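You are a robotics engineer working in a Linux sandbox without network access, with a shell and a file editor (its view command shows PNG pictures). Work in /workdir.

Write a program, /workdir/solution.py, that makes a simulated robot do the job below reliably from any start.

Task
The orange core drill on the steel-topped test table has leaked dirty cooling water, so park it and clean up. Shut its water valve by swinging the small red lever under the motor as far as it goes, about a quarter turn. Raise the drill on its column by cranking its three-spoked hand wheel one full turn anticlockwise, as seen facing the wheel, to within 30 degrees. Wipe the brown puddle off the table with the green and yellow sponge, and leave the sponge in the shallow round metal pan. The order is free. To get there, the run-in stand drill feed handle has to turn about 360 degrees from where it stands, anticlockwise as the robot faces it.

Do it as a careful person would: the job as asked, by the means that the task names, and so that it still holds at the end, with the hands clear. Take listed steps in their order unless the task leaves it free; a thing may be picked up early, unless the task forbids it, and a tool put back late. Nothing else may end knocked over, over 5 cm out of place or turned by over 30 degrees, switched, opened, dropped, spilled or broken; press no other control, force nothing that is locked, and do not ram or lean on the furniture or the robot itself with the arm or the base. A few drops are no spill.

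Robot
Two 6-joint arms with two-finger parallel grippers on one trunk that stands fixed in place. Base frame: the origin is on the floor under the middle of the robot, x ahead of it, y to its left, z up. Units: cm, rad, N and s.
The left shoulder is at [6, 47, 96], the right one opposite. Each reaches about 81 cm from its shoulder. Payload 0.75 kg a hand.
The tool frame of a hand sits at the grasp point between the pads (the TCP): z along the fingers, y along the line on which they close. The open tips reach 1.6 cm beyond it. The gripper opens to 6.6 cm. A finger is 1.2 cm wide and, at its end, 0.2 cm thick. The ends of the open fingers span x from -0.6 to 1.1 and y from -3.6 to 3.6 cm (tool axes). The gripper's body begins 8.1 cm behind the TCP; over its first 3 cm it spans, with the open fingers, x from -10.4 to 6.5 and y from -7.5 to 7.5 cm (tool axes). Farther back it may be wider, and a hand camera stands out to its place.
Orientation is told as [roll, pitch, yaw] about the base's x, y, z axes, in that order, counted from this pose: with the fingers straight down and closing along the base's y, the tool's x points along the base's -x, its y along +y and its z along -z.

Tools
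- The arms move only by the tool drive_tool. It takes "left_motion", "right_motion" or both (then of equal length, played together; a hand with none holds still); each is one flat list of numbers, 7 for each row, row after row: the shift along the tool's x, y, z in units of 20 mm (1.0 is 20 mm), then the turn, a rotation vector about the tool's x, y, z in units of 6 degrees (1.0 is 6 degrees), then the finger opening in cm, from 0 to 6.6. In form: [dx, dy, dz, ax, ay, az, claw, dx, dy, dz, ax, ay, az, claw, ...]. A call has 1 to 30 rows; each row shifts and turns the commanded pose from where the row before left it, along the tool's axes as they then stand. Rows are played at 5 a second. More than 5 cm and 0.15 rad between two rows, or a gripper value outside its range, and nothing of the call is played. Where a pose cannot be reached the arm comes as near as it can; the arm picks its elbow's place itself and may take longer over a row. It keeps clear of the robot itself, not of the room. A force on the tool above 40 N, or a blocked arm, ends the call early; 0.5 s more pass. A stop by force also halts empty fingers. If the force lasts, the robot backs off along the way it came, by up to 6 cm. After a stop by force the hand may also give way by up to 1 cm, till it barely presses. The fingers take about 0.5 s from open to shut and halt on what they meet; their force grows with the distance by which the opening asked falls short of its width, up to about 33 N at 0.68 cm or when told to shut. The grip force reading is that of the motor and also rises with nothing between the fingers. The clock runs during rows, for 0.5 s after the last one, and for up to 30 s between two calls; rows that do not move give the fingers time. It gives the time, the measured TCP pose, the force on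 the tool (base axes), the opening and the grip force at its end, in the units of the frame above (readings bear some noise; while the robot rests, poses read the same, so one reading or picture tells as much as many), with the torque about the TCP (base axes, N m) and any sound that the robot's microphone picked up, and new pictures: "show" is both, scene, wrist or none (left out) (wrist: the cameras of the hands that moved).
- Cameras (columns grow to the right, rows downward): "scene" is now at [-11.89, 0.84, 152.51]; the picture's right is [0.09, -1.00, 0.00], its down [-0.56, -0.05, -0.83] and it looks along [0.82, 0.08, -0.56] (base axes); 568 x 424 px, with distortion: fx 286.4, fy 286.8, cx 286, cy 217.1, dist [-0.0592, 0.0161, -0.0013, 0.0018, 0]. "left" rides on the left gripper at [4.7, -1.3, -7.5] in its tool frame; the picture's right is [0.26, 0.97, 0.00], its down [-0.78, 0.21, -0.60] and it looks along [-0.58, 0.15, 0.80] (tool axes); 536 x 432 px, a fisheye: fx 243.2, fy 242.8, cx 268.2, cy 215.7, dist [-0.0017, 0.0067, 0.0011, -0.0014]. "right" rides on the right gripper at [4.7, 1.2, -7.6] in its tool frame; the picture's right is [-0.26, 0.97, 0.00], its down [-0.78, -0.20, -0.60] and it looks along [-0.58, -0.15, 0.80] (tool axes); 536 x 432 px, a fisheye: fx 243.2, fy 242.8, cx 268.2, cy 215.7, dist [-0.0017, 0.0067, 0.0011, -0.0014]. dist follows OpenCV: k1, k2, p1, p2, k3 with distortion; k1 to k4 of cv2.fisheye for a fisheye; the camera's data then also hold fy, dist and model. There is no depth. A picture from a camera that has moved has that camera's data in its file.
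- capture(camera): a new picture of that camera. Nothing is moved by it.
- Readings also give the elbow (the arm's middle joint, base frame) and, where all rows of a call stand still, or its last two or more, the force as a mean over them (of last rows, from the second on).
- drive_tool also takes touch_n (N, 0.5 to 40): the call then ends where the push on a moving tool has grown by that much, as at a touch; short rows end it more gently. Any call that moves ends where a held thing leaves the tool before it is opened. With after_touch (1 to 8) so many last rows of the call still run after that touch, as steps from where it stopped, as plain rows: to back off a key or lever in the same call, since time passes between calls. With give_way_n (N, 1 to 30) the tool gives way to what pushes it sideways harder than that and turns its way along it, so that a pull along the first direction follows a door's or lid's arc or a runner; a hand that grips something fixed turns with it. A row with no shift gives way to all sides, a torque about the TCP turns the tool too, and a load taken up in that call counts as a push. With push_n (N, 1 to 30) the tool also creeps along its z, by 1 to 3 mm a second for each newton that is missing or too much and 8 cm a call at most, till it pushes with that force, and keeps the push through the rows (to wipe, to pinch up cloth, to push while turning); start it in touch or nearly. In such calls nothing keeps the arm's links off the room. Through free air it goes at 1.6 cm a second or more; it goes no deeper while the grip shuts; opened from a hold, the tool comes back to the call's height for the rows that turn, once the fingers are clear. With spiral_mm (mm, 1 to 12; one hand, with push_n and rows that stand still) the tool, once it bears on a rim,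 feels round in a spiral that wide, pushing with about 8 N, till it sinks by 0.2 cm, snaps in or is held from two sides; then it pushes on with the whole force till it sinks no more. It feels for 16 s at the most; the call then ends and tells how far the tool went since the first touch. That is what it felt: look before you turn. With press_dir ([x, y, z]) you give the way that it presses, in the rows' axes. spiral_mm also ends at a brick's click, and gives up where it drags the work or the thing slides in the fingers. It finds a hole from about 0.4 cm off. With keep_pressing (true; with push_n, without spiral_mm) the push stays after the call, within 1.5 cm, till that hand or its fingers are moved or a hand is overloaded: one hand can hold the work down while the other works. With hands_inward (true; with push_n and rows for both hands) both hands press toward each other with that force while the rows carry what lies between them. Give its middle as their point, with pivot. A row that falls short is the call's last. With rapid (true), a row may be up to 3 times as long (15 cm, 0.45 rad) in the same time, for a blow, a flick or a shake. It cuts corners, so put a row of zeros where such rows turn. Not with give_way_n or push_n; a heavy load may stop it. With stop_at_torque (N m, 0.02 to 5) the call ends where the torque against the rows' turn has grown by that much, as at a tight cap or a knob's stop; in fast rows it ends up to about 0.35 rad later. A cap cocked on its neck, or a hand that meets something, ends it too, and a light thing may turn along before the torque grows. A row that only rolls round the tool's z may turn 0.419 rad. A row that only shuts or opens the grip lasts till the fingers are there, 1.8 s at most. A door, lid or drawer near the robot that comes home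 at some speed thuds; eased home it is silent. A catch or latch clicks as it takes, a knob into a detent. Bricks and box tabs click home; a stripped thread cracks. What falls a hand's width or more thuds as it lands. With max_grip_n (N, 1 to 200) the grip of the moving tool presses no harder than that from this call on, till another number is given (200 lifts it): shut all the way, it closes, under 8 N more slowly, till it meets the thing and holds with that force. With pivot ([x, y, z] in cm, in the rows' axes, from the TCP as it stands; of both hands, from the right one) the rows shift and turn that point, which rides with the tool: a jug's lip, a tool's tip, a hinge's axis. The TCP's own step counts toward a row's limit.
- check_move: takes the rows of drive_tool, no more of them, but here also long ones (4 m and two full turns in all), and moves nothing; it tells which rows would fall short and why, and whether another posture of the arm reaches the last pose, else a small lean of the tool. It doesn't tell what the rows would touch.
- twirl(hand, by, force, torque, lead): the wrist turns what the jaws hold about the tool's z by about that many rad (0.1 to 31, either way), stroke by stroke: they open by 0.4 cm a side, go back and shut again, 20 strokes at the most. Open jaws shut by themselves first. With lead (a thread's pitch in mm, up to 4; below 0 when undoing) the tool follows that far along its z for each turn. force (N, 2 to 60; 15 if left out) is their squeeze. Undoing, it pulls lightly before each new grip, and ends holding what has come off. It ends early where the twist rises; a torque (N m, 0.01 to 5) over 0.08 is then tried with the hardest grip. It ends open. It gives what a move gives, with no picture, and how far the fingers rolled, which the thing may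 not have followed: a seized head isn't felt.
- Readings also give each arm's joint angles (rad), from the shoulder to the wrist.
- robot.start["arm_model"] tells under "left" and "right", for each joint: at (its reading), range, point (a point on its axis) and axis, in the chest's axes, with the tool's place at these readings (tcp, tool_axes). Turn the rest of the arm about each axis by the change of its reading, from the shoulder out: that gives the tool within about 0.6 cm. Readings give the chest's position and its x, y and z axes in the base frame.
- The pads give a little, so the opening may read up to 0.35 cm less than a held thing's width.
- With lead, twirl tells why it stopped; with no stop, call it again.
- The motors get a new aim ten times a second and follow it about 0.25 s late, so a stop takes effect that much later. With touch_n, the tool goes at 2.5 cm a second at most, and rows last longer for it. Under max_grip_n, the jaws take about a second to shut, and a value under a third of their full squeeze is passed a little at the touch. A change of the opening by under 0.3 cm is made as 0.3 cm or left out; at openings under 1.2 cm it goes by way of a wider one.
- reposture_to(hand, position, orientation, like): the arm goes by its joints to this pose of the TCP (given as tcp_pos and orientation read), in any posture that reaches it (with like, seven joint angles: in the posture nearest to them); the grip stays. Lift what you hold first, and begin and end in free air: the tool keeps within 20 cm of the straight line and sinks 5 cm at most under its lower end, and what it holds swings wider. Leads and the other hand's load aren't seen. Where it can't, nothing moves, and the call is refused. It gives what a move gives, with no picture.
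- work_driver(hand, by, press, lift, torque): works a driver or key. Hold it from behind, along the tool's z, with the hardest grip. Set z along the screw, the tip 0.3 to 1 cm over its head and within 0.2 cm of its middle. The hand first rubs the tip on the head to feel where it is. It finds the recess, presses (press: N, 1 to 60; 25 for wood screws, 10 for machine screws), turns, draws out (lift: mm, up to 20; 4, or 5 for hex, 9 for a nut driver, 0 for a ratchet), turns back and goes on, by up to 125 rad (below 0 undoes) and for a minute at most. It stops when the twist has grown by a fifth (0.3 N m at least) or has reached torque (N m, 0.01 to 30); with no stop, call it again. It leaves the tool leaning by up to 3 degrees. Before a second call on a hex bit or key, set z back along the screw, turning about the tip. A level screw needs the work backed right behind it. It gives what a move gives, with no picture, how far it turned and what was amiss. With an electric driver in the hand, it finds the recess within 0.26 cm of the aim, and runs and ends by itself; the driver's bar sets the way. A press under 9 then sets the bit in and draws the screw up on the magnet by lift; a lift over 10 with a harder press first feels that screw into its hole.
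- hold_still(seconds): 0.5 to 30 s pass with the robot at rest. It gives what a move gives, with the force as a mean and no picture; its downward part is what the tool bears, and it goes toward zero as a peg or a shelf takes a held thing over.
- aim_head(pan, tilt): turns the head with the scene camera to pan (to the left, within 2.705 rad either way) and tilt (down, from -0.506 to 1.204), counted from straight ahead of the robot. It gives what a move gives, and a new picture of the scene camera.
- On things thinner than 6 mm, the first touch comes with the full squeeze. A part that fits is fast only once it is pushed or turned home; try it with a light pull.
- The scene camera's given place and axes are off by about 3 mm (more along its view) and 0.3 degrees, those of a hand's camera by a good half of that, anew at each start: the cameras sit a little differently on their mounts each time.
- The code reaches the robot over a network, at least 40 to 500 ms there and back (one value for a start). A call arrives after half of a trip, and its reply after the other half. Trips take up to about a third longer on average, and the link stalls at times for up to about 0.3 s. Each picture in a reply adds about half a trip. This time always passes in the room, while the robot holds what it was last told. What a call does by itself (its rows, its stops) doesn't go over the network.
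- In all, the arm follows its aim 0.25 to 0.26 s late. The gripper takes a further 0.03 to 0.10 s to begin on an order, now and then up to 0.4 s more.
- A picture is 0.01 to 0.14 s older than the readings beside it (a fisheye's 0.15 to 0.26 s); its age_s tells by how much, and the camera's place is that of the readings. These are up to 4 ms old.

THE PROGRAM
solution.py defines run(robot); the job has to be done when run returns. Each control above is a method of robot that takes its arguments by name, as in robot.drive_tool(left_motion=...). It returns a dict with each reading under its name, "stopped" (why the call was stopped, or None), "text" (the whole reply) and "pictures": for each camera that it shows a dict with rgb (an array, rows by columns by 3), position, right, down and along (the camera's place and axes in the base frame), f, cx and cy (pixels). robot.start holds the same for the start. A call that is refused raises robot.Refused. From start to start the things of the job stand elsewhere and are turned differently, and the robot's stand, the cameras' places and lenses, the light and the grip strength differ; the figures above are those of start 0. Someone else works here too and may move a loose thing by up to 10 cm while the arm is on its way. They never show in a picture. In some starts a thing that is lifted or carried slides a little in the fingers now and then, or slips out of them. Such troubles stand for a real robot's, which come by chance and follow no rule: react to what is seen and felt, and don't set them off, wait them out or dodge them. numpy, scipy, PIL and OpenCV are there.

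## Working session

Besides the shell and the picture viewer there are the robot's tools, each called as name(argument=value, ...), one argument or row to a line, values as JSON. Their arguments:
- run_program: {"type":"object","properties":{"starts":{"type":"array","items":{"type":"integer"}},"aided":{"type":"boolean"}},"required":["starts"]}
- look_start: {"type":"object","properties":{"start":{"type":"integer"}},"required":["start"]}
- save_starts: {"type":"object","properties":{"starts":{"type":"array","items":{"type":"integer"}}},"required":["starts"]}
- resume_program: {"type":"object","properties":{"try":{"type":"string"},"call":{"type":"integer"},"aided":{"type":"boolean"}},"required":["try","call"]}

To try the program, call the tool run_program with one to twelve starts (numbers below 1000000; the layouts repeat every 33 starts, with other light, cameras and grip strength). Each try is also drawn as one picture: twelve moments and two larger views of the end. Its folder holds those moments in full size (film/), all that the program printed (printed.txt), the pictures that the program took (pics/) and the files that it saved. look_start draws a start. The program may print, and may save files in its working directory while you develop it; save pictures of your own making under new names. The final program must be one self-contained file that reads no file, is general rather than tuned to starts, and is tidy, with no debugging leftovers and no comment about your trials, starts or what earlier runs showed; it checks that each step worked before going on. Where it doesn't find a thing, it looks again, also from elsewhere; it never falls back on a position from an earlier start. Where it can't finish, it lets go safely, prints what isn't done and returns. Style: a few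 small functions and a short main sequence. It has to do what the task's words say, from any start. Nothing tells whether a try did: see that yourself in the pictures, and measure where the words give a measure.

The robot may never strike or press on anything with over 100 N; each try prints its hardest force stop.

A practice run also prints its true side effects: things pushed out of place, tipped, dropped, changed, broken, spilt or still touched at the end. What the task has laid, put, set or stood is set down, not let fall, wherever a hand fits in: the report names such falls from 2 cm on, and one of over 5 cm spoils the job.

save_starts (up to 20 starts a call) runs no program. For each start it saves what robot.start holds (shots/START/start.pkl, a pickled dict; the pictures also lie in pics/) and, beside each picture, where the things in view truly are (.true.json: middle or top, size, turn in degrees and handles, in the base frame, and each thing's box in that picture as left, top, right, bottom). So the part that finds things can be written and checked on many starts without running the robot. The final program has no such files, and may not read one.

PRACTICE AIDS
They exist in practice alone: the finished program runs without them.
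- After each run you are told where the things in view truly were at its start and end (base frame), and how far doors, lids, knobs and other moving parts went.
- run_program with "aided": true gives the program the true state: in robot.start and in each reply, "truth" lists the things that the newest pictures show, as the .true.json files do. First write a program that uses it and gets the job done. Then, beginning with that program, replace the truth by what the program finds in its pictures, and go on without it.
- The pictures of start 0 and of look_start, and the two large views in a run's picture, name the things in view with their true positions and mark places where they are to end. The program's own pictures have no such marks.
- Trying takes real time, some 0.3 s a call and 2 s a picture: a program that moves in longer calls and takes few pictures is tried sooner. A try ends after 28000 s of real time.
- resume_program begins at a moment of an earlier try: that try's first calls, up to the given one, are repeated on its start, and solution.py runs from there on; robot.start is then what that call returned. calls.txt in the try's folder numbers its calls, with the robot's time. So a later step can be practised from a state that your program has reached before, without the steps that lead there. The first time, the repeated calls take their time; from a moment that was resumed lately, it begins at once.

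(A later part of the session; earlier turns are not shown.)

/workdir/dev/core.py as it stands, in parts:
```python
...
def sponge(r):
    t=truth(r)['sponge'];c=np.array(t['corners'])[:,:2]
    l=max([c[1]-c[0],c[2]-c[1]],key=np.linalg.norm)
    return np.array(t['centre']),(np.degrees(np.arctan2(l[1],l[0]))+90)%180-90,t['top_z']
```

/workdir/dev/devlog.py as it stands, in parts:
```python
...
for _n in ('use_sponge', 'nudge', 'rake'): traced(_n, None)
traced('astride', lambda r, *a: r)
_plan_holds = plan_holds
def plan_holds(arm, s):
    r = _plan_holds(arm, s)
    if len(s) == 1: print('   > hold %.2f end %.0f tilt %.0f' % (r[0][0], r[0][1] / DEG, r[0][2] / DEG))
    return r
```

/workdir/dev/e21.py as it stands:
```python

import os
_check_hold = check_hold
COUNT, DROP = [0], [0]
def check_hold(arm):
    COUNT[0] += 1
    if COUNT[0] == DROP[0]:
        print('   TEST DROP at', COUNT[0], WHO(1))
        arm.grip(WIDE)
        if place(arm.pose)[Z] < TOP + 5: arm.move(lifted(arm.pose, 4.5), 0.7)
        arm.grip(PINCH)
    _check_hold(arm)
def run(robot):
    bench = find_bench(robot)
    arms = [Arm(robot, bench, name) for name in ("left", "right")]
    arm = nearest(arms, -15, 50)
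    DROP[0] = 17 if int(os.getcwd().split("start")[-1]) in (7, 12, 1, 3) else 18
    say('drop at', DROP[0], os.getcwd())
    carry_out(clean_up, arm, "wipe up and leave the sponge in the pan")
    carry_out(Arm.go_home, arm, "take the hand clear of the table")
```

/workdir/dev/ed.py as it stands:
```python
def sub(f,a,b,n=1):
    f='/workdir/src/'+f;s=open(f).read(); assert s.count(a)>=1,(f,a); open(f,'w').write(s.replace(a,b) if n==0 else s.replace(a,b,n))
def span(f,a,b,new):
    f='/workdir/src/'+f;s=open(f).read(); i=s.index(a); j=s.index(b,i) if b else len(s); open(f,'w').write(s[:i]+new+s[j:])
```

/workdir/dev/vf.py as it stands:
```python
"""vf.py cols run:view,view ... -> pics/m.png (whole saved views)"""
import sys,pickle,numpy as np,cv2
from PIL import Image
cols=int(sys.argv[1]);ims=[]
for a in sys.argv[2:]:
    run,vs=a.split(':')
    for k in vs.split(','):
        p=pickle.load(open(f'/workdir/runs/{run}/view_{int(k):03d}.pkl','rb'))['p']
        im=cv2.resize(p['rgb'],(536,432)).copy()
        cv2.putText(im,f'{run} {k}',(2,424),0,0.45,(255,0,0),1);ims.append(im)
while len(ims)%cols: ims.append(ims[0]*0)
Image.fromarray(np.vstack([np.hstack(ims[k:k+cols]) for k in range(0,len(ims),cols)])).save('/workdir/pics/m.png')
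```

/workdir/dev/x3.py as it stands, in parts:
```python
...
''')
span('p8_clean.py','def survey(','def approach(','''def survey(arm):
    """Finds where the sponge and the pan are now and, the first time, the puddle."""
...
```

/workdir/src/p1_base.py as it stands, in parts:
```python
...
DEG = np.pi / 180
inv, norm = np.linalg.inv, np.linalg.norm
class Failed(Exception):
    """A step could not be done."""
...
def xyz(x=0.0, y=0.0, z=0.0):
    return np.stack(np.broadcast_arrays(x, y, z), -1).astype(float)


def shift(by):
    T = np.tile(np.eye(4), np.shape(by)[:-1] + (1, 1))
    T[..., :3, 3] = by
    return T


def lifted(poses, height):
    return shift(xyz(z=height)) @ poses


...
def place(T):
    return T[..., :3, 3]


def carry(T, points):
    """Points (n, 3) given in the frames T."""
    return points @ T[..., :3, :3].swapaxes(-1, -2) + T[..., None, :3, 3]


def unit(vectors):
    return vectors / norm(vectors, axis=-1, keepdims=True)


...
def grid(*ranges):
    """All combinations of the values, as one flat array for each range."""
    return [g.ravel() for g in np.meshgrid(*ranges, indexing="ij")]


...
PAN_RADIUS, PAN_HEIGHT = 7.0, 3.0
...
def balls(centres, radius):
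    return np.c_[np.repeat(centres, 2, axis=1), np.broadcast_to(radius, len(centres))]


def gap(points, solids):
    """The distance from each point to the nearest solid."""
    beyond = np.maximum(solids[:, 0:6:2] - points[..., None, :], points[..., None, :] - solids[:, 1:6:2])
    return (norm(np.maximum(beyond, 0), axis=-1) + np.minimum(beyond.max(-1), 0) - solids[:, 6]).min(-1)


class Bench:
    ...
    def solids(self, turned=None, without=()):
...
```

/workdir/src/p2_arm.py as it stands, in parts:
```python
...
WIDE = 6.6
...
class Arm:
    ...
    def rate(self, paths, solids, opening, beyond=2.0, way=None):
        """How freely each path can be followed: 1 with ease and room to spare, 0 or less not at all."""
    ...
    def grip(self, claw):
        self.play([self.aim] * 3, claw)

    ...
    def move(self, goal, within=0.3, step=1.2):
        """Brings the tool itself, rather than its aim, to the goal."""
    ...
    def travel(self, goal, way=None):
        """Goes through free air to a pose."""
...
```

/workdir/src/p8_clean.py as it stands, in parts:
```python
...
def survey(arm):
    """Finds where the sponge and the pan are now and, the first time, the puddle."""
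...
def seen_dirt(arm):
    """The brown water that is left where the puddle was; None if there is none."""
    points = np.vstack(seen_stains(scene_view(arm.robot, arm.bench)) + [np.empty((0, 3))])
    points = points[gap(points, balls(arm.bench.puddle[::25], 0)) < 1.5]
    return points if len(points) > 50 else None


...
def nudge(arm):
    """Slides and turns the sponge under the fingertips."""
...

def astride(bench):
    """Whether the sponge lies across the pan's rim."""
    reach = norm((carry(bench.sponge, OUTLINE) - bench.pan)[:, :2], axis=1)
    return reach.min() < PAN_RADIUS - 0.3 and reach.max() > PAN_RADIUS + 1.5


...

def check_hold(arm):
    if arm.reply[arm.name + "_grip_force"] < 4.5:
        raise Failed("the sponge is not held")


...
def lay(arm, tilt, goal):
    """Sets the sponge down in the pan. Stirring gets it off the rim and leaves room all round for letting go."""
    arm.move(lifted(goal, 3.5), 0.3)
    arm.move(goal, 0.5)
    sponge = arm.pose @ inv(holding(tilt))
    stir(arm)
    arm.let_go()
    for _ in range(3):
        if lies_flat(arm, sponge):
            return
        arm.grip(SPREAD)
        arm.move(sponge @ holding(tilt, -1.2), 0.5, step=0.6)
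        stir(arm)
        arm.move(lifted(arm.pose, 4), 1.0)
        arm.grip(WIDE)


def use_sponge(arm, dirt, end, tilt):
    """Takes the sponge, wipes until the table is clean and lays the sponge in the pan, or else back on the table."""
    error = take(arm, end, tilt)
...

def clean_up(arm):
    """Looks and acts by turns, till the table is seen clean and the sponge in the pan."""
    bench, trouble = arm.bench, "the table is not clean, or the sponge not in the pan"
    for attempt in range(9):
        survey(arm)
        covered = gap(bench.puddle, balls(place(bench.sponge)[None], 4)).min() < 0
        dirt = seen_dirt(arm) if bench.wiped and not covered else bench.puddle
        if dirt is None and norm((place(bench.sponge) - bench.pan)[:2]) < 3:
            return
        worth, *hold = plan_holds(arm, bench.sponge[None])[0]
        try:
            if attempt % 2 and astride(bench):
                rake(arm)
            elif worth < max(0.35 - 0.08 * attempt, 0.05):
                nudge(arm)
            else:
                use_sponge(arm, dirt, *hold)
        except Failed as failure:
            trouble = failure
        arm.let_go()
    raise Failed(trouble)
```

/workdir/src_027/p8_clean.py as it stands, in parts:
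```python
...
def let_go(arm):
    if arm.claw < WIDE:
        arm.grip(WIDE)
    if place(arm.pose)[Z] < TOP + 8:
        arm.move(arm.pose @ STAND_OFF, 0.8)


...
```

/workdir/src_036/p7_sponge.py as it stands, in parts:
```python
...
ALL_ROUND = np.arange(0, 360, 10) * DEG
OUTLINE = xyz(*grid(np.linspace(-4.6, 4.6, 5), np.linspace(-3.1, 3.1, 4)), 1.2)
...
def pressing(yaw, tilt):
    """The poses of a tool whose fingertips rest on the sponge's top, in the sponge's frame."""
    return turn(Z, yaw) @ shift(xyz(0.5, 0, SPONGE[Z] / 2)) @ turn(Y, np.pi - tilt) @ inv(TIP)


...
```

```bash
cd /workdir; python3 - <<'E'
import sys; sys.path.insert(0,'dev')
from ed import *
span('p8_clean.py','def astride','def check_hold','''def touches_pan(bench):
    return norm((carry(bench.sponge, OUTLINE) - bench.pan)[:, :2], axis=1).min() < PAN_RADIUS + 1.3


def rake(arm):
    """Draws a sponge that may lean on the pan's rim off it, to the side where most of it lies."""
    bench = arm.bench
    out = (place(bench.sponge) - bench.pan) * xyz(1, 1)
    inward, outward = ([3, 3, 1, -1], [8, 2.2, 1, 0.7]), ([1, 1, 7, 13.5], [8, 2.6, 2.6, 1.3])
    radii, heights = inward if norm(out) < PAN_RADIUS else outward
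    line = shift(bench.pan + np.outer(radii, unit(out)) + xyz(z=heights))
    paths = line @ pressing(*grid(ALL_ROUND, [0, 15 * DEG, 30 * DEG]))[:, None]
    path = paths[arm.rate(paths, bench.solids(without=["sponge"]), WIDE, beyond=-2).argmax()]
    arm.travel(path[0])
    arm.grip(2.0)
    for pose in [*path, lifted(path[-1], 5)]:
        arm.move(pose, 0.6)


''')
span('p8_clean.py','def clean_up',None,'''def clean_up(arm):
    """Looks and acts by turns, till the table is seen clean and the sponge in the pan."""
    bench, laid, mishap = arm.bench, False, None
    for attempt in range(10):
        survey(arm)
        covered = gap(bench.puddle, balls(place(bench.sponge)[None], 4)).min() < 0
        dirt = seen_dirt(arm) if bench.wiped and not covered else bench.puddle
        if laid and dirt is None and norm((place(bench.sponge) - bench.pan)[:2]) < 3:
            return
        worth, *hold = plan_holds(arm, bench.sponge[None])[0]
        try:
            laid = False
            if mishap and touches_pan(bench):
                rake(arm)
            elif worth < max(0.35 - 0.08 * attempt, 0.05):
                nudge(arm)
            else:
                use_sponge(arm, dirt, *hold)
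                laid = True
            mishap = None
        except Failed as failure:
            mishap = failure
        arm.let_go()
    raise Failed(mishap or "the table is not clean, or the sponge not in the pan")
''')
sub('p8_clean.py','''        arm.grip(WIDE)


def use_sponge''','''        arm.grip(WIDE)
    raise Failed("the sponge does not lie flat in the pan")


def use_sponge''')
E
sed -i "s/traced('astride'/traced('touches_pan'/" dev/devlog.py
sed -n '/pan_offset/,$p' runs/037_start171/log.txt | grep -E "view|>|FAILED" | head -12; grep -h -B1 "lies_flat True" runs/03[6-9]*/log.txt | grep fit_sponge | cut -c15-70 | paste - - - ; python3 dev/vf.py 2 037_start171:$(grep "view.*lies_flat" runs/037_start171/log.txt | awk '{print $2}' | paste -sd,)
```

```text
   > pan_offset [ 0.2 -0.5  0. ]
      view 19 scene scene_view<seen_dirt<use_sponge<clean_up 
   > seen_dirt None
      view 20 right hand_view<lies_flat<lay<use_sponge 
   > fit_sponge [-0.2  0.   1.3] [15.2  8.3  5.1]
   > lies_flat False
      view 21 right hand_view<lies_flat<lay<use_sponge 
   > fit_sponge [-1.3 -0.5  0. ] [-5.2  1.5  3.6]
   > lies_flat True
      view 22 scene scene_view<lookouts<survey<clean_up<carry_out 
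   > seen_sponge [-23.   51.1  73.6] 47
   > seen_pan [-22.8  52.   72. ]
e [-1.3 -0.5  0. ] [-5.2  1.5  3.6]	e [ 0.1 -0.   0.1] [-0.8 -0.4 -1.6]	e [-0.1 -0.1 -0. ] [ 1.5 -0.2 -0.7]
e [ 0.2  0.1 -0.1] [-2.7  1.6 -0.9]	e [-0.4 -1.4 -0.8] [ 3.5  2.  -1.4]	e [ 0.4  0.2 -0.2] [0.9 1.8 0.9]
e [-0.2  0.3 -0. ] [-0.8  2.3  1. ]	e [ 0.1 -1.4 -0.1] [1.4 0.4 6.1]	e [-0.4 -0.  -1.1] [1.7 0.5 0.4]
e [ 0.4 -0.   0.5] [-1.4 -2.4 -1.2]	e [-0.5 -1.2 -0.5] [  4.5  -0.4 -22.1]	e [ 0.  -0.  -0.1] [-0.2  1.8  0.3]
e [ 0.4  0.4 -0.3] [2.6 1.6 1.9]	e [ 0.3 -0.  -0.2] [-0.1 -2.4 -1.9]	e [-1.4 -1.  -0.4] [ 3.8  1.2 -0.6]
e [ 0.2  0.4 -0. ] [2.9 1.5 1. ]		
```

View /workdir/pics/m.png

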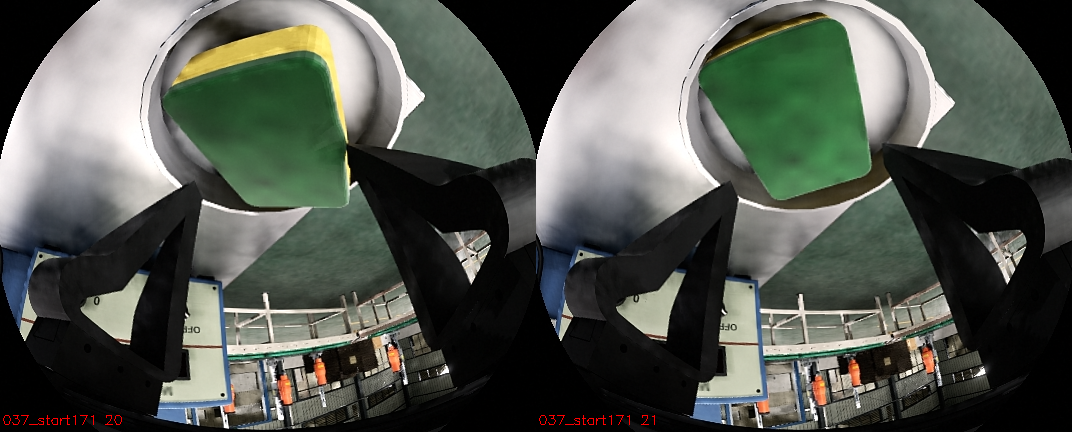

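```bash
cd /workdir; sed -i 's/DROP\[0\] = 17 if .*$/DROP[0] = {7: 17, 12: 17, 14: 19, 1: 19}.get(int(os.getcwd().split("start")[-1]), 18)/' dev/e21.py; python3 dev/mk.py e21.py; tail -12 solution.py
```

```text
        arm.grip(WIDE)
        if place(arm.pose)[Z] < TOP + 5: arm.move(lifted(arm.pose, 4.5), 0.7)
        arm.grip(PINCH)
    _check_hold(arm)
def run(robot):
    bench = find_bench(robot)
    arms = [Arm(robot, bench, name) for name in ("left", "right")]
    arm = nearest(arms, -15, 50)
    DROP[0] = {7: 17, 12: 17, 14: 19, 1: 19}.get(int(os.getcwd().split("start")[-1]), 18)
    say('drop at', DROP[0], os.getcwd())
    carry_out(clean_up, arm, "wipe up and leave the sponge in the pan")
    carry_out(Arm.go_home, arm, "take the hand clear of the table")
```

run_program(
  starts=[7,13,10,0,14,1],
  aided=true,
)

```text
start 7: the program ran to its end; ended at 187 s after 141 calls; force stops 0; side effects: none; picture: runs/040_start7/film.png
truly, at the start (base frame, cm): run-in stand drill water valve middle [73.3, -32.5, 92.1], turned to 80.0 degrees (shut 0.0, open 80.0); run-in stand drill feed handle middle [66.2, -24.2, 108.5], turned to 0.1 degrees (shut 0.0, open 360.0); sponge middle [69.7, 30.9, 73.6]; drip pan middle [55.3, 28.3, 73.5], turned 90.0 degrees
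truly, at the end (base frame, cm): run-in stand drill water valve middle [73.3, -32.5, 92.1], turned to 80.0 degrees (shut 0.0, open 80.0); run-in stand drill feed handle middle [66.2, -24.2, 108.5], turned to 0.1 degrees (shut 0.0, open 360.0); sponge middle [54.3, 27.9, 73.9]; drip pan middle [55.1, 28.5, 73.5], turned 93.0 degrees
truly, parts that move: run-in stand drill water valve turns from 0 (shut) to 80 (open) degrees: 80 at the start, 80 to 80 on the way, 80 at the end; run-in stand drill feed handle turns from 0 (shut) to 360 (open) degrees: 0.1 at the start, 0.1 to 0.1 on the way, 0.1 at the end; run-in stand power switch turns from 0 (shut) to 90 (open) degrees: 0 at the start, 0 to 0 on the way, 0 at the end; run-in stand volts dial turns from 0 (shut) to 180 (open) degrees: 0 at the start, 0 to 0 on the way, 0 at the end; run-in stand drill carriage lock turns from 0 (shut) to 180 (open) degrees: 0 at the start, 0 to 0 on the way, 0 at the end
drop at 17 /workdir/runs/040_start7

start 13: the program ran to its end; ended at 144 s after 117 calls; force stops 0; side effects: none; picture: runs/040_start13/film.png
truly, at the start (base frame, cm): run-in stand drill water valve middle [68.3, -32.5, 92.1], turned to 80.0 degrees (shut 0.0, open 80.0); run-in stand drill feed handle middle [61.2, -24.2, 108.5], turned to 0.1 degrees (shut 0.0, open 360.0); sponge middle [61.6, 28.7, 73.6]; drip pan middle [46.5, 28.0, 73.5], turned -90.0 degrees; run-in stand drill carriage middle [70.0, -31.3, 110.5], slid to -0.0 (shut 0.0, open 26.0)
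truly, at the end (base frame, cm): run-in stand drill water valve middle [68.3, -32.5, 92.1], turned to 80.0 degrees (shut 0.0, open 80.0); run-in stand drill feed handle middle [61.2, -24.2, 108.5], turned to 0.1 degrees (shut 0.0, open 360.0); sponge middle [46.8, 30.6, 73.9]; drip pan middle [45.7, 29.1, 73.5], turned -88.0 degrees; run-in stand drill carriage middle [70.0, -31.3, 110.5], slid to -0.0 (shut 0.0, open 26.0)
truly, parts that move: run-in stand drill water valve turns from 0 (shut) to 80 (open) degrees: 80 at the start, 80 to 80 on the way, 80 at the end; run-in stand drill feed handle turns from 0 (shut) to 360 (open) degrees: 0.1 at the start, 0.1 to 0.1 on the way, 0.1 at the end; run-in stand drill carriage slides from 0 (shut) to 260 (open) mm: -0 at the start, -0 to -0 on the way, -0 at the end; run-in stand power switch turns from 0 (shut) to 90 (open) degrees: 0 at the start, 0 to 0 on the way, 0 at the end; run-in stand volts dial turns from 0 (shut) to 180 (open) degrees: 0 at the start, 0 to 0 on the way, 0 at the end; run-in stand drill carriage lock turns from 0 (shut) to 180 (open) degrees: 0 at the start, 0 to 0 on the way, 0 at the end
drop at 18 /workdir/runs/040_start13

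start 10: the program ran to its end; ended at 160 s after 143 calls; force stops 0; side effects: none; picture: runs/040_start10/film.png
truly, at the start (base frame, cm): run-in stand drill water valve middle [73.3, -37.5, 92.1], turned to 80.0 degrees (shut 0.0, open 80.0); run-in stand drill feed handle middle [66.2, -29.2, 108.5], turned to 0.1 degrees (shut 0.0, open 360.0); sponge middle [66.4, 26.2, 73.6]; drip pan middle [51.8, 26.7, 73.5], turned -92.0 degrees
truly, at the end (base frame, cm): run-in stand drill water valve middle [73.3, -37.5, 92.1], turned to 80.0 degrees (shut 0.0, open 80.0); run-in stand drill feed handle middle [66.2, -29.2, 108.5], turned to 0.1 degrees (shut 0.0, open 360.0); sponge middle [51.0, 27.4, 73.9]; drip pan middle [50.3, 27.1, 73.5], turned -91.0 degrees
truly, parts that move: run-in stand drill water valve turns from 0 (shut) to 80 (open) degrees: 80 at the start, 80 to 80 on the way, 80 at the end; run-in stand drill feed handle turns from 0 (shut) to 360 (open) degrees: 0.1 at the start, 0.1 to 0.1 on the way, 0.1 at the end; run-in stand power switch turns from 0 (shut) to 90 (open) degrees: 0 at the start, 0 to 0 on the way, 0 at the end; run-in stand volts dial turns from 0 (shut) to 180 (open) degrees: 0 at the start, 0 to 0 on the way, 0 at the end; run-in stand drill carriage lock turns from 0 (shut) to 180 (open) degrees: 0 at the start, 0 to 0 on the way, 0 at the end
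drop at 18 /workdir/runs/040_start10

start 0: the program ran to its end; ended at 125 s after 104 calls; force stops 0; side effects: none; picture: runs/040_start0/film.png
truly, at the start (base frame, cm): run-in stand drill water valve middle [73.3, -32.5, 92.1], turned to 80.0 degrees (shut 0.0, open 80.0); run-in stand drill feed handle middle [66.2, -24.2, 108.5], turned to 0.1 degrees (shut 0.0, open 360.0); sponge middle [65.9, 25.9, 73.6]; drip pan middle [51.5, 28.0, 73.5], turned -90.0 degrees
truly, at the end (base frame, cm): run-in stand drill water valve middle [73.3, -32.5, 92.1], turned to 80.0 degrees (shut 0.0, open 80.0); run-in stand drill feed handle middle [66.2, -24.2, 108.5], turned to 0.1 degrees (shut 0.0, open 360.0); sponge middle [51.2, 29.1, 73.9]; drip pan middle [51.2, 29.0, 73.5], turned -89.0 degrees
truly, parts that move: run-in stand drill water valve turns from 0 (shut) to 80 (open) degrees: 80 at the start, 80 to 80 on the way, 80 at the end; run-in stand drill feed handle turns from 0 (shut) to 360 (open) degrees: 0.1 at the start, 0.1 to 0.1 on the way, 0.1 at the end; run-in stand power switch turns from 0 (shut) to 90 (open) degrees: 0 at the start, 0 to 0 on the way, 0 at the end; run-in stand volts dial turns from 0 (shut) to 180 (open) degrees: 0 at the start, 0 to 0 on the way, 0 at the end; run-in stand drill carriage lock turns from 0 (shut) to 180 (open) degrees: 0 at the start, 0 to 0 on the way, 0 at the end
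drop at 18 /workdir/runs/040_start0

start 14: the program ran to its end; ended at 175 s after 114 calls; force stops 0; side effects: none; picture: runs/040_start14/film.png
truly, at the start (base frame, cm): run-in stand drill water valve middle [73.3, -32.5, 92.1], turned to 80.0 degrees (shut 0.0, open 80.0); run-in stand drill feed handle middle [66.2, -24.2, 108.5], turned to 0.1 degrees (shut 0.0, open 360.0); sponge middle [68.0, 30.3, 73.6]; drip pan middle [51.5, 28.0, 73.5], turned -90.0 degrees
truly, at the end (base frame, cm): run-in stand drill water valve middle [73.3, -32.5, 92.1], turned to 80.0 degrees (shut 0.0, open 80.0); run-in stand drill feed handle middle [66.2, -24.2, 108.5], turned to 0.1 degrees (shut 0.0, open 360.0); sponge middle [51.2, 27.7, 73.9]; drip pan middle [50.9, 27.5, 73.5], turned -89.0 degrees
truly, parts that move: run-in stand drill water valve turns from 0 (shut) to 80 (open) degrees: 80 at the start, 80 to 80 on the way, 80 at the end; run-in stand drill feed handle turns from 0 (shut) to 360 (open) degrees: 0.1 at the start, 0.1 to 0.1 on the way, 0.1 at the end; run-in stand power switch turns from 0 (shut) to 90 (open) degrees: 0 at the start, 0 to 0 on the way, 0 at the end; run-in stand volts dial turns from 0 (shut) to 180 (open) degrees: 0 at the start, 0 to 0 on the way, 0 at the end; run-in stand drill carriage lock turns from 0 (shut) to 180 (open) degrees: 0 at the start, 0 to 0 on the way, 0 at the end
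drop at 19 /workdir/runs/040_start14

start 1: the program ran to its end; ended at 148 s after 110 calls; force stops 0; side effects: none; picture: runs/040_start1/film.png
truly, at the start (base frame, cm): run-in stand drill water valve middle [73.3, -32.5, 92.1], turned to 80.0 degrees (shut 0.0, open 80.0); run-in stand drill feed handle middle [66.2, -24.2, 108.5], turned to 0.1 degrees (shut 0.0, open 360.0); sponge middle [66.6, 28.3, 73.6]; drip pan middle [51.5, 28.0, 73.5], turned -90.0 degrees
truly, at the end (base frame, cm): run-in stand drill water valve middle [73.3, -32.5, 92.1], turned to 80.0 degrees (shut 0.0, open 80.0); run-in stand drill feed handle middle [66.2, -24.2, 108.5], turned to 0.1 degrees (shut 0.0, open 360.0); sponge middle [52.4, 26.9, 73.9]; drip pan middle [52.0, 27.3, 73.5], turned -89.0 degrees
truly, parts that move: run-in stand drill water valve turns from 0 (shut) to 80 (open) degrees: 80 at the start, 80 to 80 on the way, 80 at the end; run-in stand drill feed handle turns from 0 (shut) to 360 (open) degrees: 0.1 at the start, 0.1 to 0.1 on the way, 0.1 at the end; run-in stand power switch turns from 0 (shut) to 90 (open) degrees: 0 at the start, 0 to 0 on the way, 0 at the end; run-in stand volts dial turns from 0 (shut) to 180 (open) degrees: 0 at the start, 0 to 0 on the way, 0 at the end; run-in stand drill carriage lock turns from 0 (shut) to 180 (open) degrees: 0 at the start, 0 to 0 on the way, 0 at the end
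drop at 19 /workdir/runs/040_start1
```

```bash
cd /workdir; python3 dev/mk.py -
```

```text
(no output)
```

run_program(
  starts=[171,72,105,138,94,51,53,86],
  aided=true,
)

```text
start 171: the program ran to its end; ended at 366 s after 184 calls; force stops 26, the hardest at 54 N; side effects: none; picture: runs/041_start171/film.png
truly, at the start (base frame, cm): run-in stand drill water valve middle [25.3, -71.3, 92.1], turned to 80.0 degrees (shut 0.0, open 80.0); run-in stand drill feed handle middle [26.2, -60.4, 108.5], turned to 0.1 degrees (shut 0.0, open 360.0); sponge middle [61.3, -22.1, 73.6]; drip pan middle [52.7, -13.1, 73.5], turned -135.0 degrees; run-in stand drill carriage lock middle [40.0, -59.0, 109.0], turned to 0.0 degrees (shut 0.0, open 180.0); run-in stand drill carriage middle [27.4, -71.6, 110.5], slid to -0.0 (shut 0.0, open 26.0); run-in stand drill plug middle [55.7, -50.1, 86.0], turned -135.0 degrees; run-in stand drill cord middle [46.6, -67.5, 84.8]; run-in stand drill spindle middle [22.6, -76.4, 88.0], turned to 0.0 degrees (shut 0.0, open 360.0)
truly, at the end (base frame, cm): run-in stand drill water valve middle [26.5, -70.2, 102.9], turned to 0.4 degrees (shut 0.0, open 80.0); run-in stand drill feed handle middle [26.2, -60.4, 117.1], turned to -351.0 degrees (shut 0.0, open 360.0); sponge middle [52.5, -14.2, 73.9]; drip pan middle [52.8, -13.4, 73.5], turned -134.0 degrees; run-in stand drill carriage lock middle [40.0, -59.0, 117.6], turned to -0.0 degrees (shut 0.0, open 180.0); run-in stand drill carriage middle [27.4, -71.6, 119.1], slid to 8.58 (shut 0.0, open 26.0); run-in stand drill switch middle [31.2, -68.2, 131.8], turned to -25.0 degrees (shut -25.0, open 25.0); run-in stand drill spindle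 middle [22.6, -76.4, 96.6], turned to 0.0 degrees (shut 0.0, open 360.0); run-in stand drill cord middle [45.0, -67.2, 89.8]; run-in stand drill plug middle [55.7, -50.1, 86.0], turned -135.0 degrees
truly, parts that move: run-in stand drill water valve turns from 0 (shut) to 80 (open) degrees: 80 at the start, 0.4 to 80 on the way, 0.4 at the end; run-in stand drill feed handle turns from 0 (shut) to 360 (open) degrees: 0.1 at the start, -353.9 to 0.1 on the way, -351 at the end; run-in stand drill carriage lock turns from 0 (shut) to 180 (open) degrees: 0 at the start, 0 to 0 on the way, -0 at the end; run-in stand drill carriage slides from 0 (shut) to 260 (open) mm: -0 at the start, -0 to 86.5 on the way, 85.8 at the end; run-in stand drill spindle turns from 0 (shut) to 360 (open) degrees: 0 at the start, 0 to 0 on the way, 0 at the end; run-in stand volts dial turns from 0 (shut) to 180 (open) degrees: 0 at the start, 0 to 0 on the way, 0 at the end; run-in stand drill switch turns from -25 (shut) to 25 (open) degrees: -25 at the start, -25 to -25 on the way, -25 at the end; run-in stand power switch turns from 0 (shut) to 90 (open) degrees: 0 at the start, 0 to 0 on the way, 0 at the end

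start 72: the program ran to its end; ended at 311 s after 207 calls; force stops 32, the hardest at 58 N; side effects: none; picture: runs/041_start72/film.png
truly, at the start (base frame, cm): run-in stand drill water valve middle [25.3, -71.3, 92.1], turned to 80.0 degrees (shut 0.0, open 80.0); run-in stand drill feed handle middle [26.2, -60.4, 108.5], turned to 0.1 degrees (shut 0.0, open 360.0); sponge middle [61.3, -22.1, 73.6]; drip pan middle [52.7, -13.1, 73.5], turned -135.0 degrees; run-in stand drill carriage lock middle [40.0, -59.0, 109.0], turned to 0.0 degrees (shut 0.0, open 180.0); run-in stand drill carriage middle [27.4, -71.6, 110.5], slid to -0.0 (shut 0.0, open 26.0); run-in stand drill plug middle [55.7, -50.1, 86.0], turned -135.0 degrees; run-in stand drill cord middle [46.6, -67.5, 84.8]; run-in stand drill spindle middle [22.6, -76.4, 88.0], turned to 0.0 degrees (shut 0.0, open 360.0)
truly, at the end (base frame, cm): run-in stand drill water valve middle [26.5, -70.2, 103.0], turned to 0.0 degrees (shut 0.0, open 80.0); run-in stand drill feed handle middle [26.2, -60.4, 117.2], turned to -354.2 degrees (shut 0.0, open 360.0); sponge middle [53.0, -13.3, 73.9]; drip pan middle [52.7, -12.8, 73.5], turned -133.0 degrees; run-in stand drill carriage lock middle [40.0, -59.0, 117.7], turned to 0.0 degrees (shut 0.0, open 180.0); run-in stand drill carriage middle [27.4, -71.6, 119.2], slid to 8.66 (shut 0.0, open 26.0); run-in stand drill switch middle [31.2, -68.2, 131.9], turned to -25.0 degrees (shut -25.0, open 25.0); run-in stand drill cord middle [45.0, -67.2, 89.8]; run-in stand drill spindle middle [22.6, -76.4, 96.7], turned to 0.0 degrees (shut 0.0, open 360.0); run-in stand drill plug middle [55.7, -50.1, 86.0], turned -135.0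 degrees
truly, parts that move: run-in stand drill water valve turns from 0 (shut) to 80 (open) degrees: 80 at the start, 0 to 80 on the way, 0 at the end; run-in stand drill feed handle turns from 0 (shut) to 360 (open) degrees: 0.1 at the start, -354.8 to 0.1 on the way, -354.2 at the end; run-in stand drill carriage lock turns from 0 (shut) to 180 (open) degrees: 0 at the start, 0 to 0 on the way, 0 at the end; run-in stand drill carriage slides from 0 (shut) to 260 (open) mm: -0 at the start, -0 to 86.7 on the way, 86.6 at the end; run-in stand drill spindle turns from 0 (shut) to 360 (open) degrees: 0 at the start, 0 to 0 on the way, 0 at the end; run-in stand volts dial turns from 0 (shut) to 180 (open) degrees: 0 at the start, 0 to 0 on the way, 0 at the end; run-in stand drill switch turns from -25 (shut) to 25 (open) degrees: -25 at the start, -25 to -25 on the way, -25 at the end; run-in stand power switch turns from 0 (shut) to 90 (open) degrees: 0 at the start, 0 to 0 on the way, 0 at the end

start 105: the program ran to its end; ended at 215 s after 183 calls; force stops 2, the hardest at 47 N; side effects: none; picture: runs/041_start105/film.png
truly, at the start (base frame, cm): run-in stand drill water valve middle [25.3, -71.3, 92.1], turned to 80.0 degrees (shut 0.0, open 80.0); run-in stand drill feed handle middle [26.2, -60.4, 108.5], turned to 0.1 degrees (shut 0.0, open 360.0); sponge middle [61.3, -22.1, 73.6]; drip pan middle [52.7, -13.1, 73.5], turned -135.0 degrees; run-in stand drill carriage lock middle [40.0, -59.0, 109.0], turned to 0.0 degrees (shut 0.0, open 180.0); run-in stand drill carriage middle [27.4, -71.6, 110.5], slid to -0.0 (shut 0.0, open 26.0); run-in stand drill plug middle [55.7, -50.1, 86.0], turned -135.0 degrees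; run-in stand drill cord middle [46.6, -67.5, 84.8]; run-in stand drill spindle middle [22.6, -76.4, 88.0], turned to 0.0 degrees (shut 0.0, open 360.0)
truly, at the end (base frame, cm): run-in stand drill water valve middle [26.5, -70.2, 94.2], turned to 0.0 degrees (shut 0.0, open 80.0); run-in stand drill feed handle middle [26.2, -60.4, 108.4], turned to 3.0 degrees (shut 0.0, open 360.0); sponge middle [53.3, -13.6, 73.9]; drip pan middle [52.9, -13.0, 73.5], turned -134.0 degrees; run-in stand drill carriage lock middle [40.0, -59.0, 108.9], turned to -0.0 degrees (shut 0.0, open 180.0); run-in stand drill carriage middle [27.4, -71.6, 110.5], slid to -0.07 (shut 0.0, open 26.0); run-in stand drill plug middle [55.7, -50.1, 86.0], turned -135.0 degrees; run-in stand drill cord middle [46.6, -67.5, 84.8]; run-in stand drill spindle middle [22.6, -76.4, 88.0], turned to 0.0 degrees (shut 0.0, open 360.0)
truly, parts that move: run-in stand drill water valve turns from 0 (shut) to 80 (open) degrees: 80 at the start, -0 to 80 on the way, 0 at the end; run-in stand drill feed handle turns from 0 (shut) to 360 (open) degrees: 0.1 at the start, 0.1 to 3 on the way, 3 at the end; run-in stand drill carriage lock turns from 0 (shut) to 180 (open) degrees: 0 at the start, 0 to 0 on the way, -0 at the end; run-in stand drill carriage slides from 0 (shut) to 260 (open) mm: -0 at the start, -0.7 to -0 on the way, -0.7 at the end; run-in stand drill spindle turns from 0 (shut) to 360 (open) degrees: 0 at the start, 0 to 0 on the way, 0 at the end; run-in stand volts dial turns from 0 (shut) to 180 (open) degrees: 0 at the start, 0 to 0 on the way, 0 at the end; run-in stand drill switch turns from -25 (shut) to 25 (open) degrees: -25 at the start, -25 to -25 on the way, -25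 at the end; run-in stand power switch turns from 0 (shut) to 90 (open) degrees: 0 at the start, 0 to 0 on the way, 0 at the end

start 138: the program ran to its end; ended at 191 s after 164 calls; force stops 2, the hardest at 47 N; side effects: none; picture: runs/041_start138/film.png
truly, at the start (base frame, cm): run-in stand drill water valve middle [25.3, -71.3, 92.1], turned to 80.0 degrees (shut 0.0, open 80.0); run-in stand drill feed handle middle [26.2, -60.4, 108.5], turned to 0.1 degrees (shut 0.0, open 360.0); sponge middle [61.3, -22.1, 73.6]; drip pan middle [52.7, -13.1, 73.5], turned -135.0 degrees; run-in stand drill carriage lock middle [40.0, -59.0, 109.0], turned to 0.0 degrees (shut 0.0, open 180.0); run-in stand drill carriage middle [27.4, -71.6, 110.5], slid to -0.0 (shut 0.0, open 26.0); run-in stand drill plug middle [55.7, -50.1, 86.0], turned -135.0 degrees; run-in stand drill cord middle [46.6, -67.5, 84.8]; run-in stand drill spindle middle [22.6, -76.4, 88.0], turned to 0.0 degrees (shut 0.0, open 360.0)
truly, at the end (base frame, cm): run-in stand drill water valve middle [26.5, -70.2, 94.2], turned to 0.0 degrees (shut 0.0, open 80.0); run-in stand drill feed handle middle [26.2, -60.4, 108.4], turned to 2.1 degrees (shut 0.0, open 360.0); sponge middle [53.3, -14.0, 73.9]; drip pan middle [53.2, -13.4, 73.5], turned -135.0 degrees; run-in stand drill carriage lock middle [40.0, -59.0, 108.9], turned to -0.0 degrees (shut 0.0, open 180.0); run-in stand drill carriage middle [27.4, -71.6, 110.5], slid to -0.05 (shut 0.0, open 26.0); run-in stand drill plug middle [55.7, -50.1, 86.0], turned -135.0 degrees; run-in stand drill cord middle [46.6, -67.5, 84.8]; run-in stand drill spindle middle [22.6, -76.4, 88.0], turned to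 0.0 degrees (shut 0.0, open 360.0)
truly, parts that move: run-in stand drill water valve turns from 0 (shut) to 80 (open) degrees: 80 at the start, -0 to 80 on the way, 0 at the end; run-in stand drill feed handle turns from 0 (shut) to 360 (open) degrees: 0.1 at the start, 0.1 to 2.1 on the way, 2.1 at the end; run-in stand drill carriage lock turns from 0 (shut) to 180 (open) degrees: 0 at the start, 0 to 0 on the way, -0 at the end; run-in stand drill carriage slides from 0 (shut) to 260 (open) mm: -0 at the start, -0.5 to -0 on the way, -0.5 at the end; run-in stand drill spindle turns from 0 (shut) to 360 (open) degrees: 0 at the start, 0 to 0 on the way, 0 at the end; run-in stand volts dial turns from 0 (shut) to 180 (open) degrees: 0 at the start, 0 to 0 on the way, 0 at the end; run-in stand drill switch turns from -25 (shut) to 25 (open) degrees: -25 at the start, -25 to -25 on the way, -25 at the end; run-in stand power switch turns from 0 (shut) to 90 (open) degrees: 0 at the start, 0 to 0 on the way, 0 at the end

start 94: the program ran to its end; ended at 227 s after 137 calls; force stops 8, the hardest at 40 N; side effects: none; picture: runs/041_start94/film.png
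truly, at the start (base frame, cm): run-in stand drill water valve middle [74.9, 35.9, 92.1], turned to 80.0 degrees (shut 0.0, open 80.0); run-in stand drill feed handle middle [63.9, 36.8, 108.5], turned to 0.1 degrees (shut 0.0, open 360.0); sponge middle [24.1, 76.2, 73.6]; drip pan middle [16.6, 63.3, 73.5], turned -45.0 degrees; run-in stand drill carriage lock middle [62.5, 50.6, 109.0], turned to 0.0 degrees (shut 0.0, open 180.0); run-in stand drill plug middle [53.6, 66.3, 86.0], turned -45.0 degrees; run-in stand drill switch middle [71.7, 41.8, 123.3], turned to -25.0 degrees (shut -25.0, open 25.0)
truly, at the end (base frame, cm): run-in stand drill water valve middle [73.7, 37.1, 102.9], turned to 0.0 degrees (shut 0.0, open 80.0); run-in stand drill feed handle middle [63.9, 36.8, 117.1], turned to -351.6 degrees (shut 0.0, open 360.0); sponge middle [15.6, 65.4, 73.9]; drip pan middle [15.2, 64.4, 73.5], turned -42.0 degrees; run-in stand drill carriage lock middle [62.5, 50.6, 117.6], turned to -0.0 degrees (shut 0.0, open 180.0); run-in stand drill plug middle [53.6, 66.3, 86.0], turned -45.0 degrees; run-in stand drill switch middle [71.7, 41.8, 131.9], turned to -25.0 degrees (shut -25.0, open 25.0)
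truly, parts that move: run-in stand drill water valve turns from 0 (shut) to 80 (open) degrees: 80 at the start, -0 to 80 on the way, 0 at the end; run-in stand drill feed handle turns from 0 (shut) to 360 (open) degrees: 0.1 at the start, -354.2 to 0.1 on the way, -351.6 at the end; run-in stand drill carriage lock turns from 0 (shut) to 180 (open) degrees: 0 at the start, 0 to 0 on the way, -0 at the end; run-in stand drill switch turns from -25 (shut) to 25 (open) degrees: -25 at the start, -25 to -25 on the way, -25 at the end; run-in stand drill carriage slides from 0 (shut) to 260 (open) mm: -0 at the start, -0 to 86.6 on the way, 85.9 at the end; run-in stand volts dial turns from 0 (shut) to 180 (open) degrees: 0 at the start, 0 to 0 on the way, 0 at the end; run-in stand drill spindle turns from 0 (shut) to 360 (open) degrees: 0 at the start, 0 to 0 on the way, 0 at the end; run-in stand power switch turns from 0 (shut) to 90 (open) degrees: 0 at the start, 0 to 0 on the way, 0 at the end

start 51: the program ran to its end; ended at 231 s after 135 calls; force stops 5, the hardest at 40 N; side effects: none; picture: runs/041_start51/film.png
truly, at the start (base frame, cm): run-in stand drill water valve middle [73.3, -27.5, 92.1], turned to 80.0 degrees (shut 0.0, open 80.0); run-in stand drill feed handle middle [66.2, -19.2, 108.5], turned to 0.1 degrees (shut 0.0, open 360.0); sponge middle [65.9, 36.6, 73.6]; drip pan middle [51.5, 33.0, 73.5], turned -90.0 degrees
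truly, at the end (base frame, cm): run-in stand drill water valve middle [73.3, -25.9, 103.0], turned to 0.0 degrees (shut 0.0, open 80.0); run-in stand drill feed handle middle [66.2, -19.2, 117.2], turned to -355.7 degrees (shut 0.0, open 360.0); sponge middle [52.4, 32.5, 73.9]; drip pan middle [52.0, 33.0, 73.5], turned -89.0 degrees
truly, parts that move: run-in stand drill water valve turns from 0 (shut) to 80 (open) degrees: 80 at the start, -0 to 80 on the way, 0 at the end; run-in stand drill feed handle turns from 0 (shut) to 360 (open) degrees: 0.1 at the start, -356.4 to 0.2 on the way, -355.7 at the end; run-in stand drill carriage slides from 0 (shut) to 260 (open) mm: -0 at the start, -0.1 to 87.1 on the way, 86.9 at the end; run-in stand drill switch turns from -25 (shut) to 25 (open) degrees: -25 at the start, -25 to -25 on the way, -25 at the end; run-in stand drill carriage lock turns from 0 (shut) to 180 (open) degrees: 0 at the start, 0 to 0 on the way, -0 at the end; run-in stand drill spindle turns from 0 (shut) to 360 (open) degrees: 0 at the start, 0 to 0 on the way, 0 at the end; run-in stand power switch turns from 0 (shut) to 90 (open) degrees: 0 at the start, 0 to 0 on the way, 0 at the end; run-in stand volts dial turns from 0 (shut) to 180 (open) degrees: 0 at the start, 0 to 0 on the way, 0 at the end

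start 53: the program ran to its end; ended at 244 s after 147 calls; force stops 15, the hardest at 40 N; side effects: none; picture: runs/041_start53/film.png
truly, at the start (base frame, cm): run-in stand drill water valve middle [78.3, -32.5, 92.1], turned to 80.0 degrees (shut 0.0, open 80.0); run-in stand drill feed handle middle [71.2, -24.2, 108.5], turned to 0.1 degrees (shut 0.0, open 360.0); sponge middle [73.8, 27.7, 73.6]; drip pan middle [56.5, 28.0, 73.5], turned -90.0 degrees
truly, at the end (base frame, cm): run-in stand drill water valve middle [78.3, -30.9, 103.2], turned to 1.4 degrees (shut 0.0, open 80.0); run-in stand drill feed handle middle [71.2, -24.2, 117.4], turned to -364.4 degrees (shut 0.0, open 360.0); sponge middle [57.1, 28.6, 73.9]; drip pan middle [56.7, 28.2, 73.5], turned -89.0 degrees
truly, parts that move: run-in stand drill water valve turns from 0 (shut) to 80 (open) degrees: 80 at the start, 1.4 to 80 on the way, 1.4 at the end; run-in stand drill feed handle turns from 0 (shut) to 360 (open) degrees: 0.1 at the start, -365.3 to 1.3 on the way, -364.4 at the end; run-in stand drill carriage slides from 0 (shut) to 260 (open) mm: -0 at the start, -0.3 to 89.3 on the way, 89 at the end; run-in stand drill switch turns from -25 (shut) to 25 (open) degrees: -25 at the start, -25 to -25 on the way, -25 at the end; run-in stand drill carriage lock turns from 0 (shut) to 180 (open) degrees: 0 at the start, 0 to 0 on the way, -0 at the end; run-in stand drill spindle turns from 0 (shut) to 360 (open) degrees: 0 at the start, 0 to 0 on the way, 0 at the end; run-in stand power switch turns from 0 (shut) to 90 (open) degrees: 0 at the start, 0 to 0 on the way, 0 at the end; run-in stand volts dial turns from 0 (shut) to 180 (open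) degrees: 0 at the start, 0 to 0 on the way, 0 at the end

start 86: the program ran to its end; ended at 270 s after 164 calls; force stops 12, the hardest at 50 N; side effects: none; picture: runs/041_start86/film.png
truly, at the start (base frame, cm): run-in stand drill water valve middle [78.3, -32.5, 92.1], turned to 80.0 degrees (shut 0.0, open 80.0); run-in stand drill feed handle middle [71.2, -24.2, 108.5], turned to 0.1 degrees (shut 0.0, open 360.0); sponge middle [73.8, 27.7, 73.6]; drip pan middle [56.5, 28.0, 73.5], turned -90.0 degrees
truly, at the end (base frame, cm): run-in stand drill water valve middle [78.3, -30.9, 103.1], turned to 0.0 degrees (shut 0.0, open 80.0); run-in stand drill feed handle middle [71.2, -24.2, 117.3], turned to -361.5 degrees (shut 0.0, open 360.0); sponge middle [57.2, 28.8, 73.9]; drip pan middle [56.5, 28.4, 73.5], turned -88.0 degrees
truly, parts that move: run-in stand drill water valve turns from 0 (shut) to 80 (open) degrees: 80 at the start, -0 to 80 on the way, 0 at the end; run-in stand drill feed handle turns from 0 (shut) to 360 (open) degrees: 0.1 at the start, -363.5 to 1.2 on the way, -361.5 at the end; run-in stand drill carriage slides from 0 (shut) to 260 (open) mm: -0 at the start, -0.3 to 88.8 on the way, 88.3 at the end; run-in stand drill switch turns from -25 (shut) to 25 (open) degrees: -25 at the start, -25 to -25 on the way, -25 at the end; run-in stand drill carriage lock turns from 0 (shut) to 180 (open) degrees: 0 at the start, 0 to 0 on the way, -0 at the end; run-in stand drill spindle turns from 0 (shut) to 360 (open) degrees: 0 at the start, 0 to 0 on the way, 0 at the end; run-in stand volts dial turns from 0 (shut) to 180 (open) degrees: 0 at the start, 0 to 0 on the way, 0 at the end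; run-in stand power switch turns from 0 (shut) to 90 (open) degrees: 0 at the start, 0 to 0 on the way, 0 at the end
```

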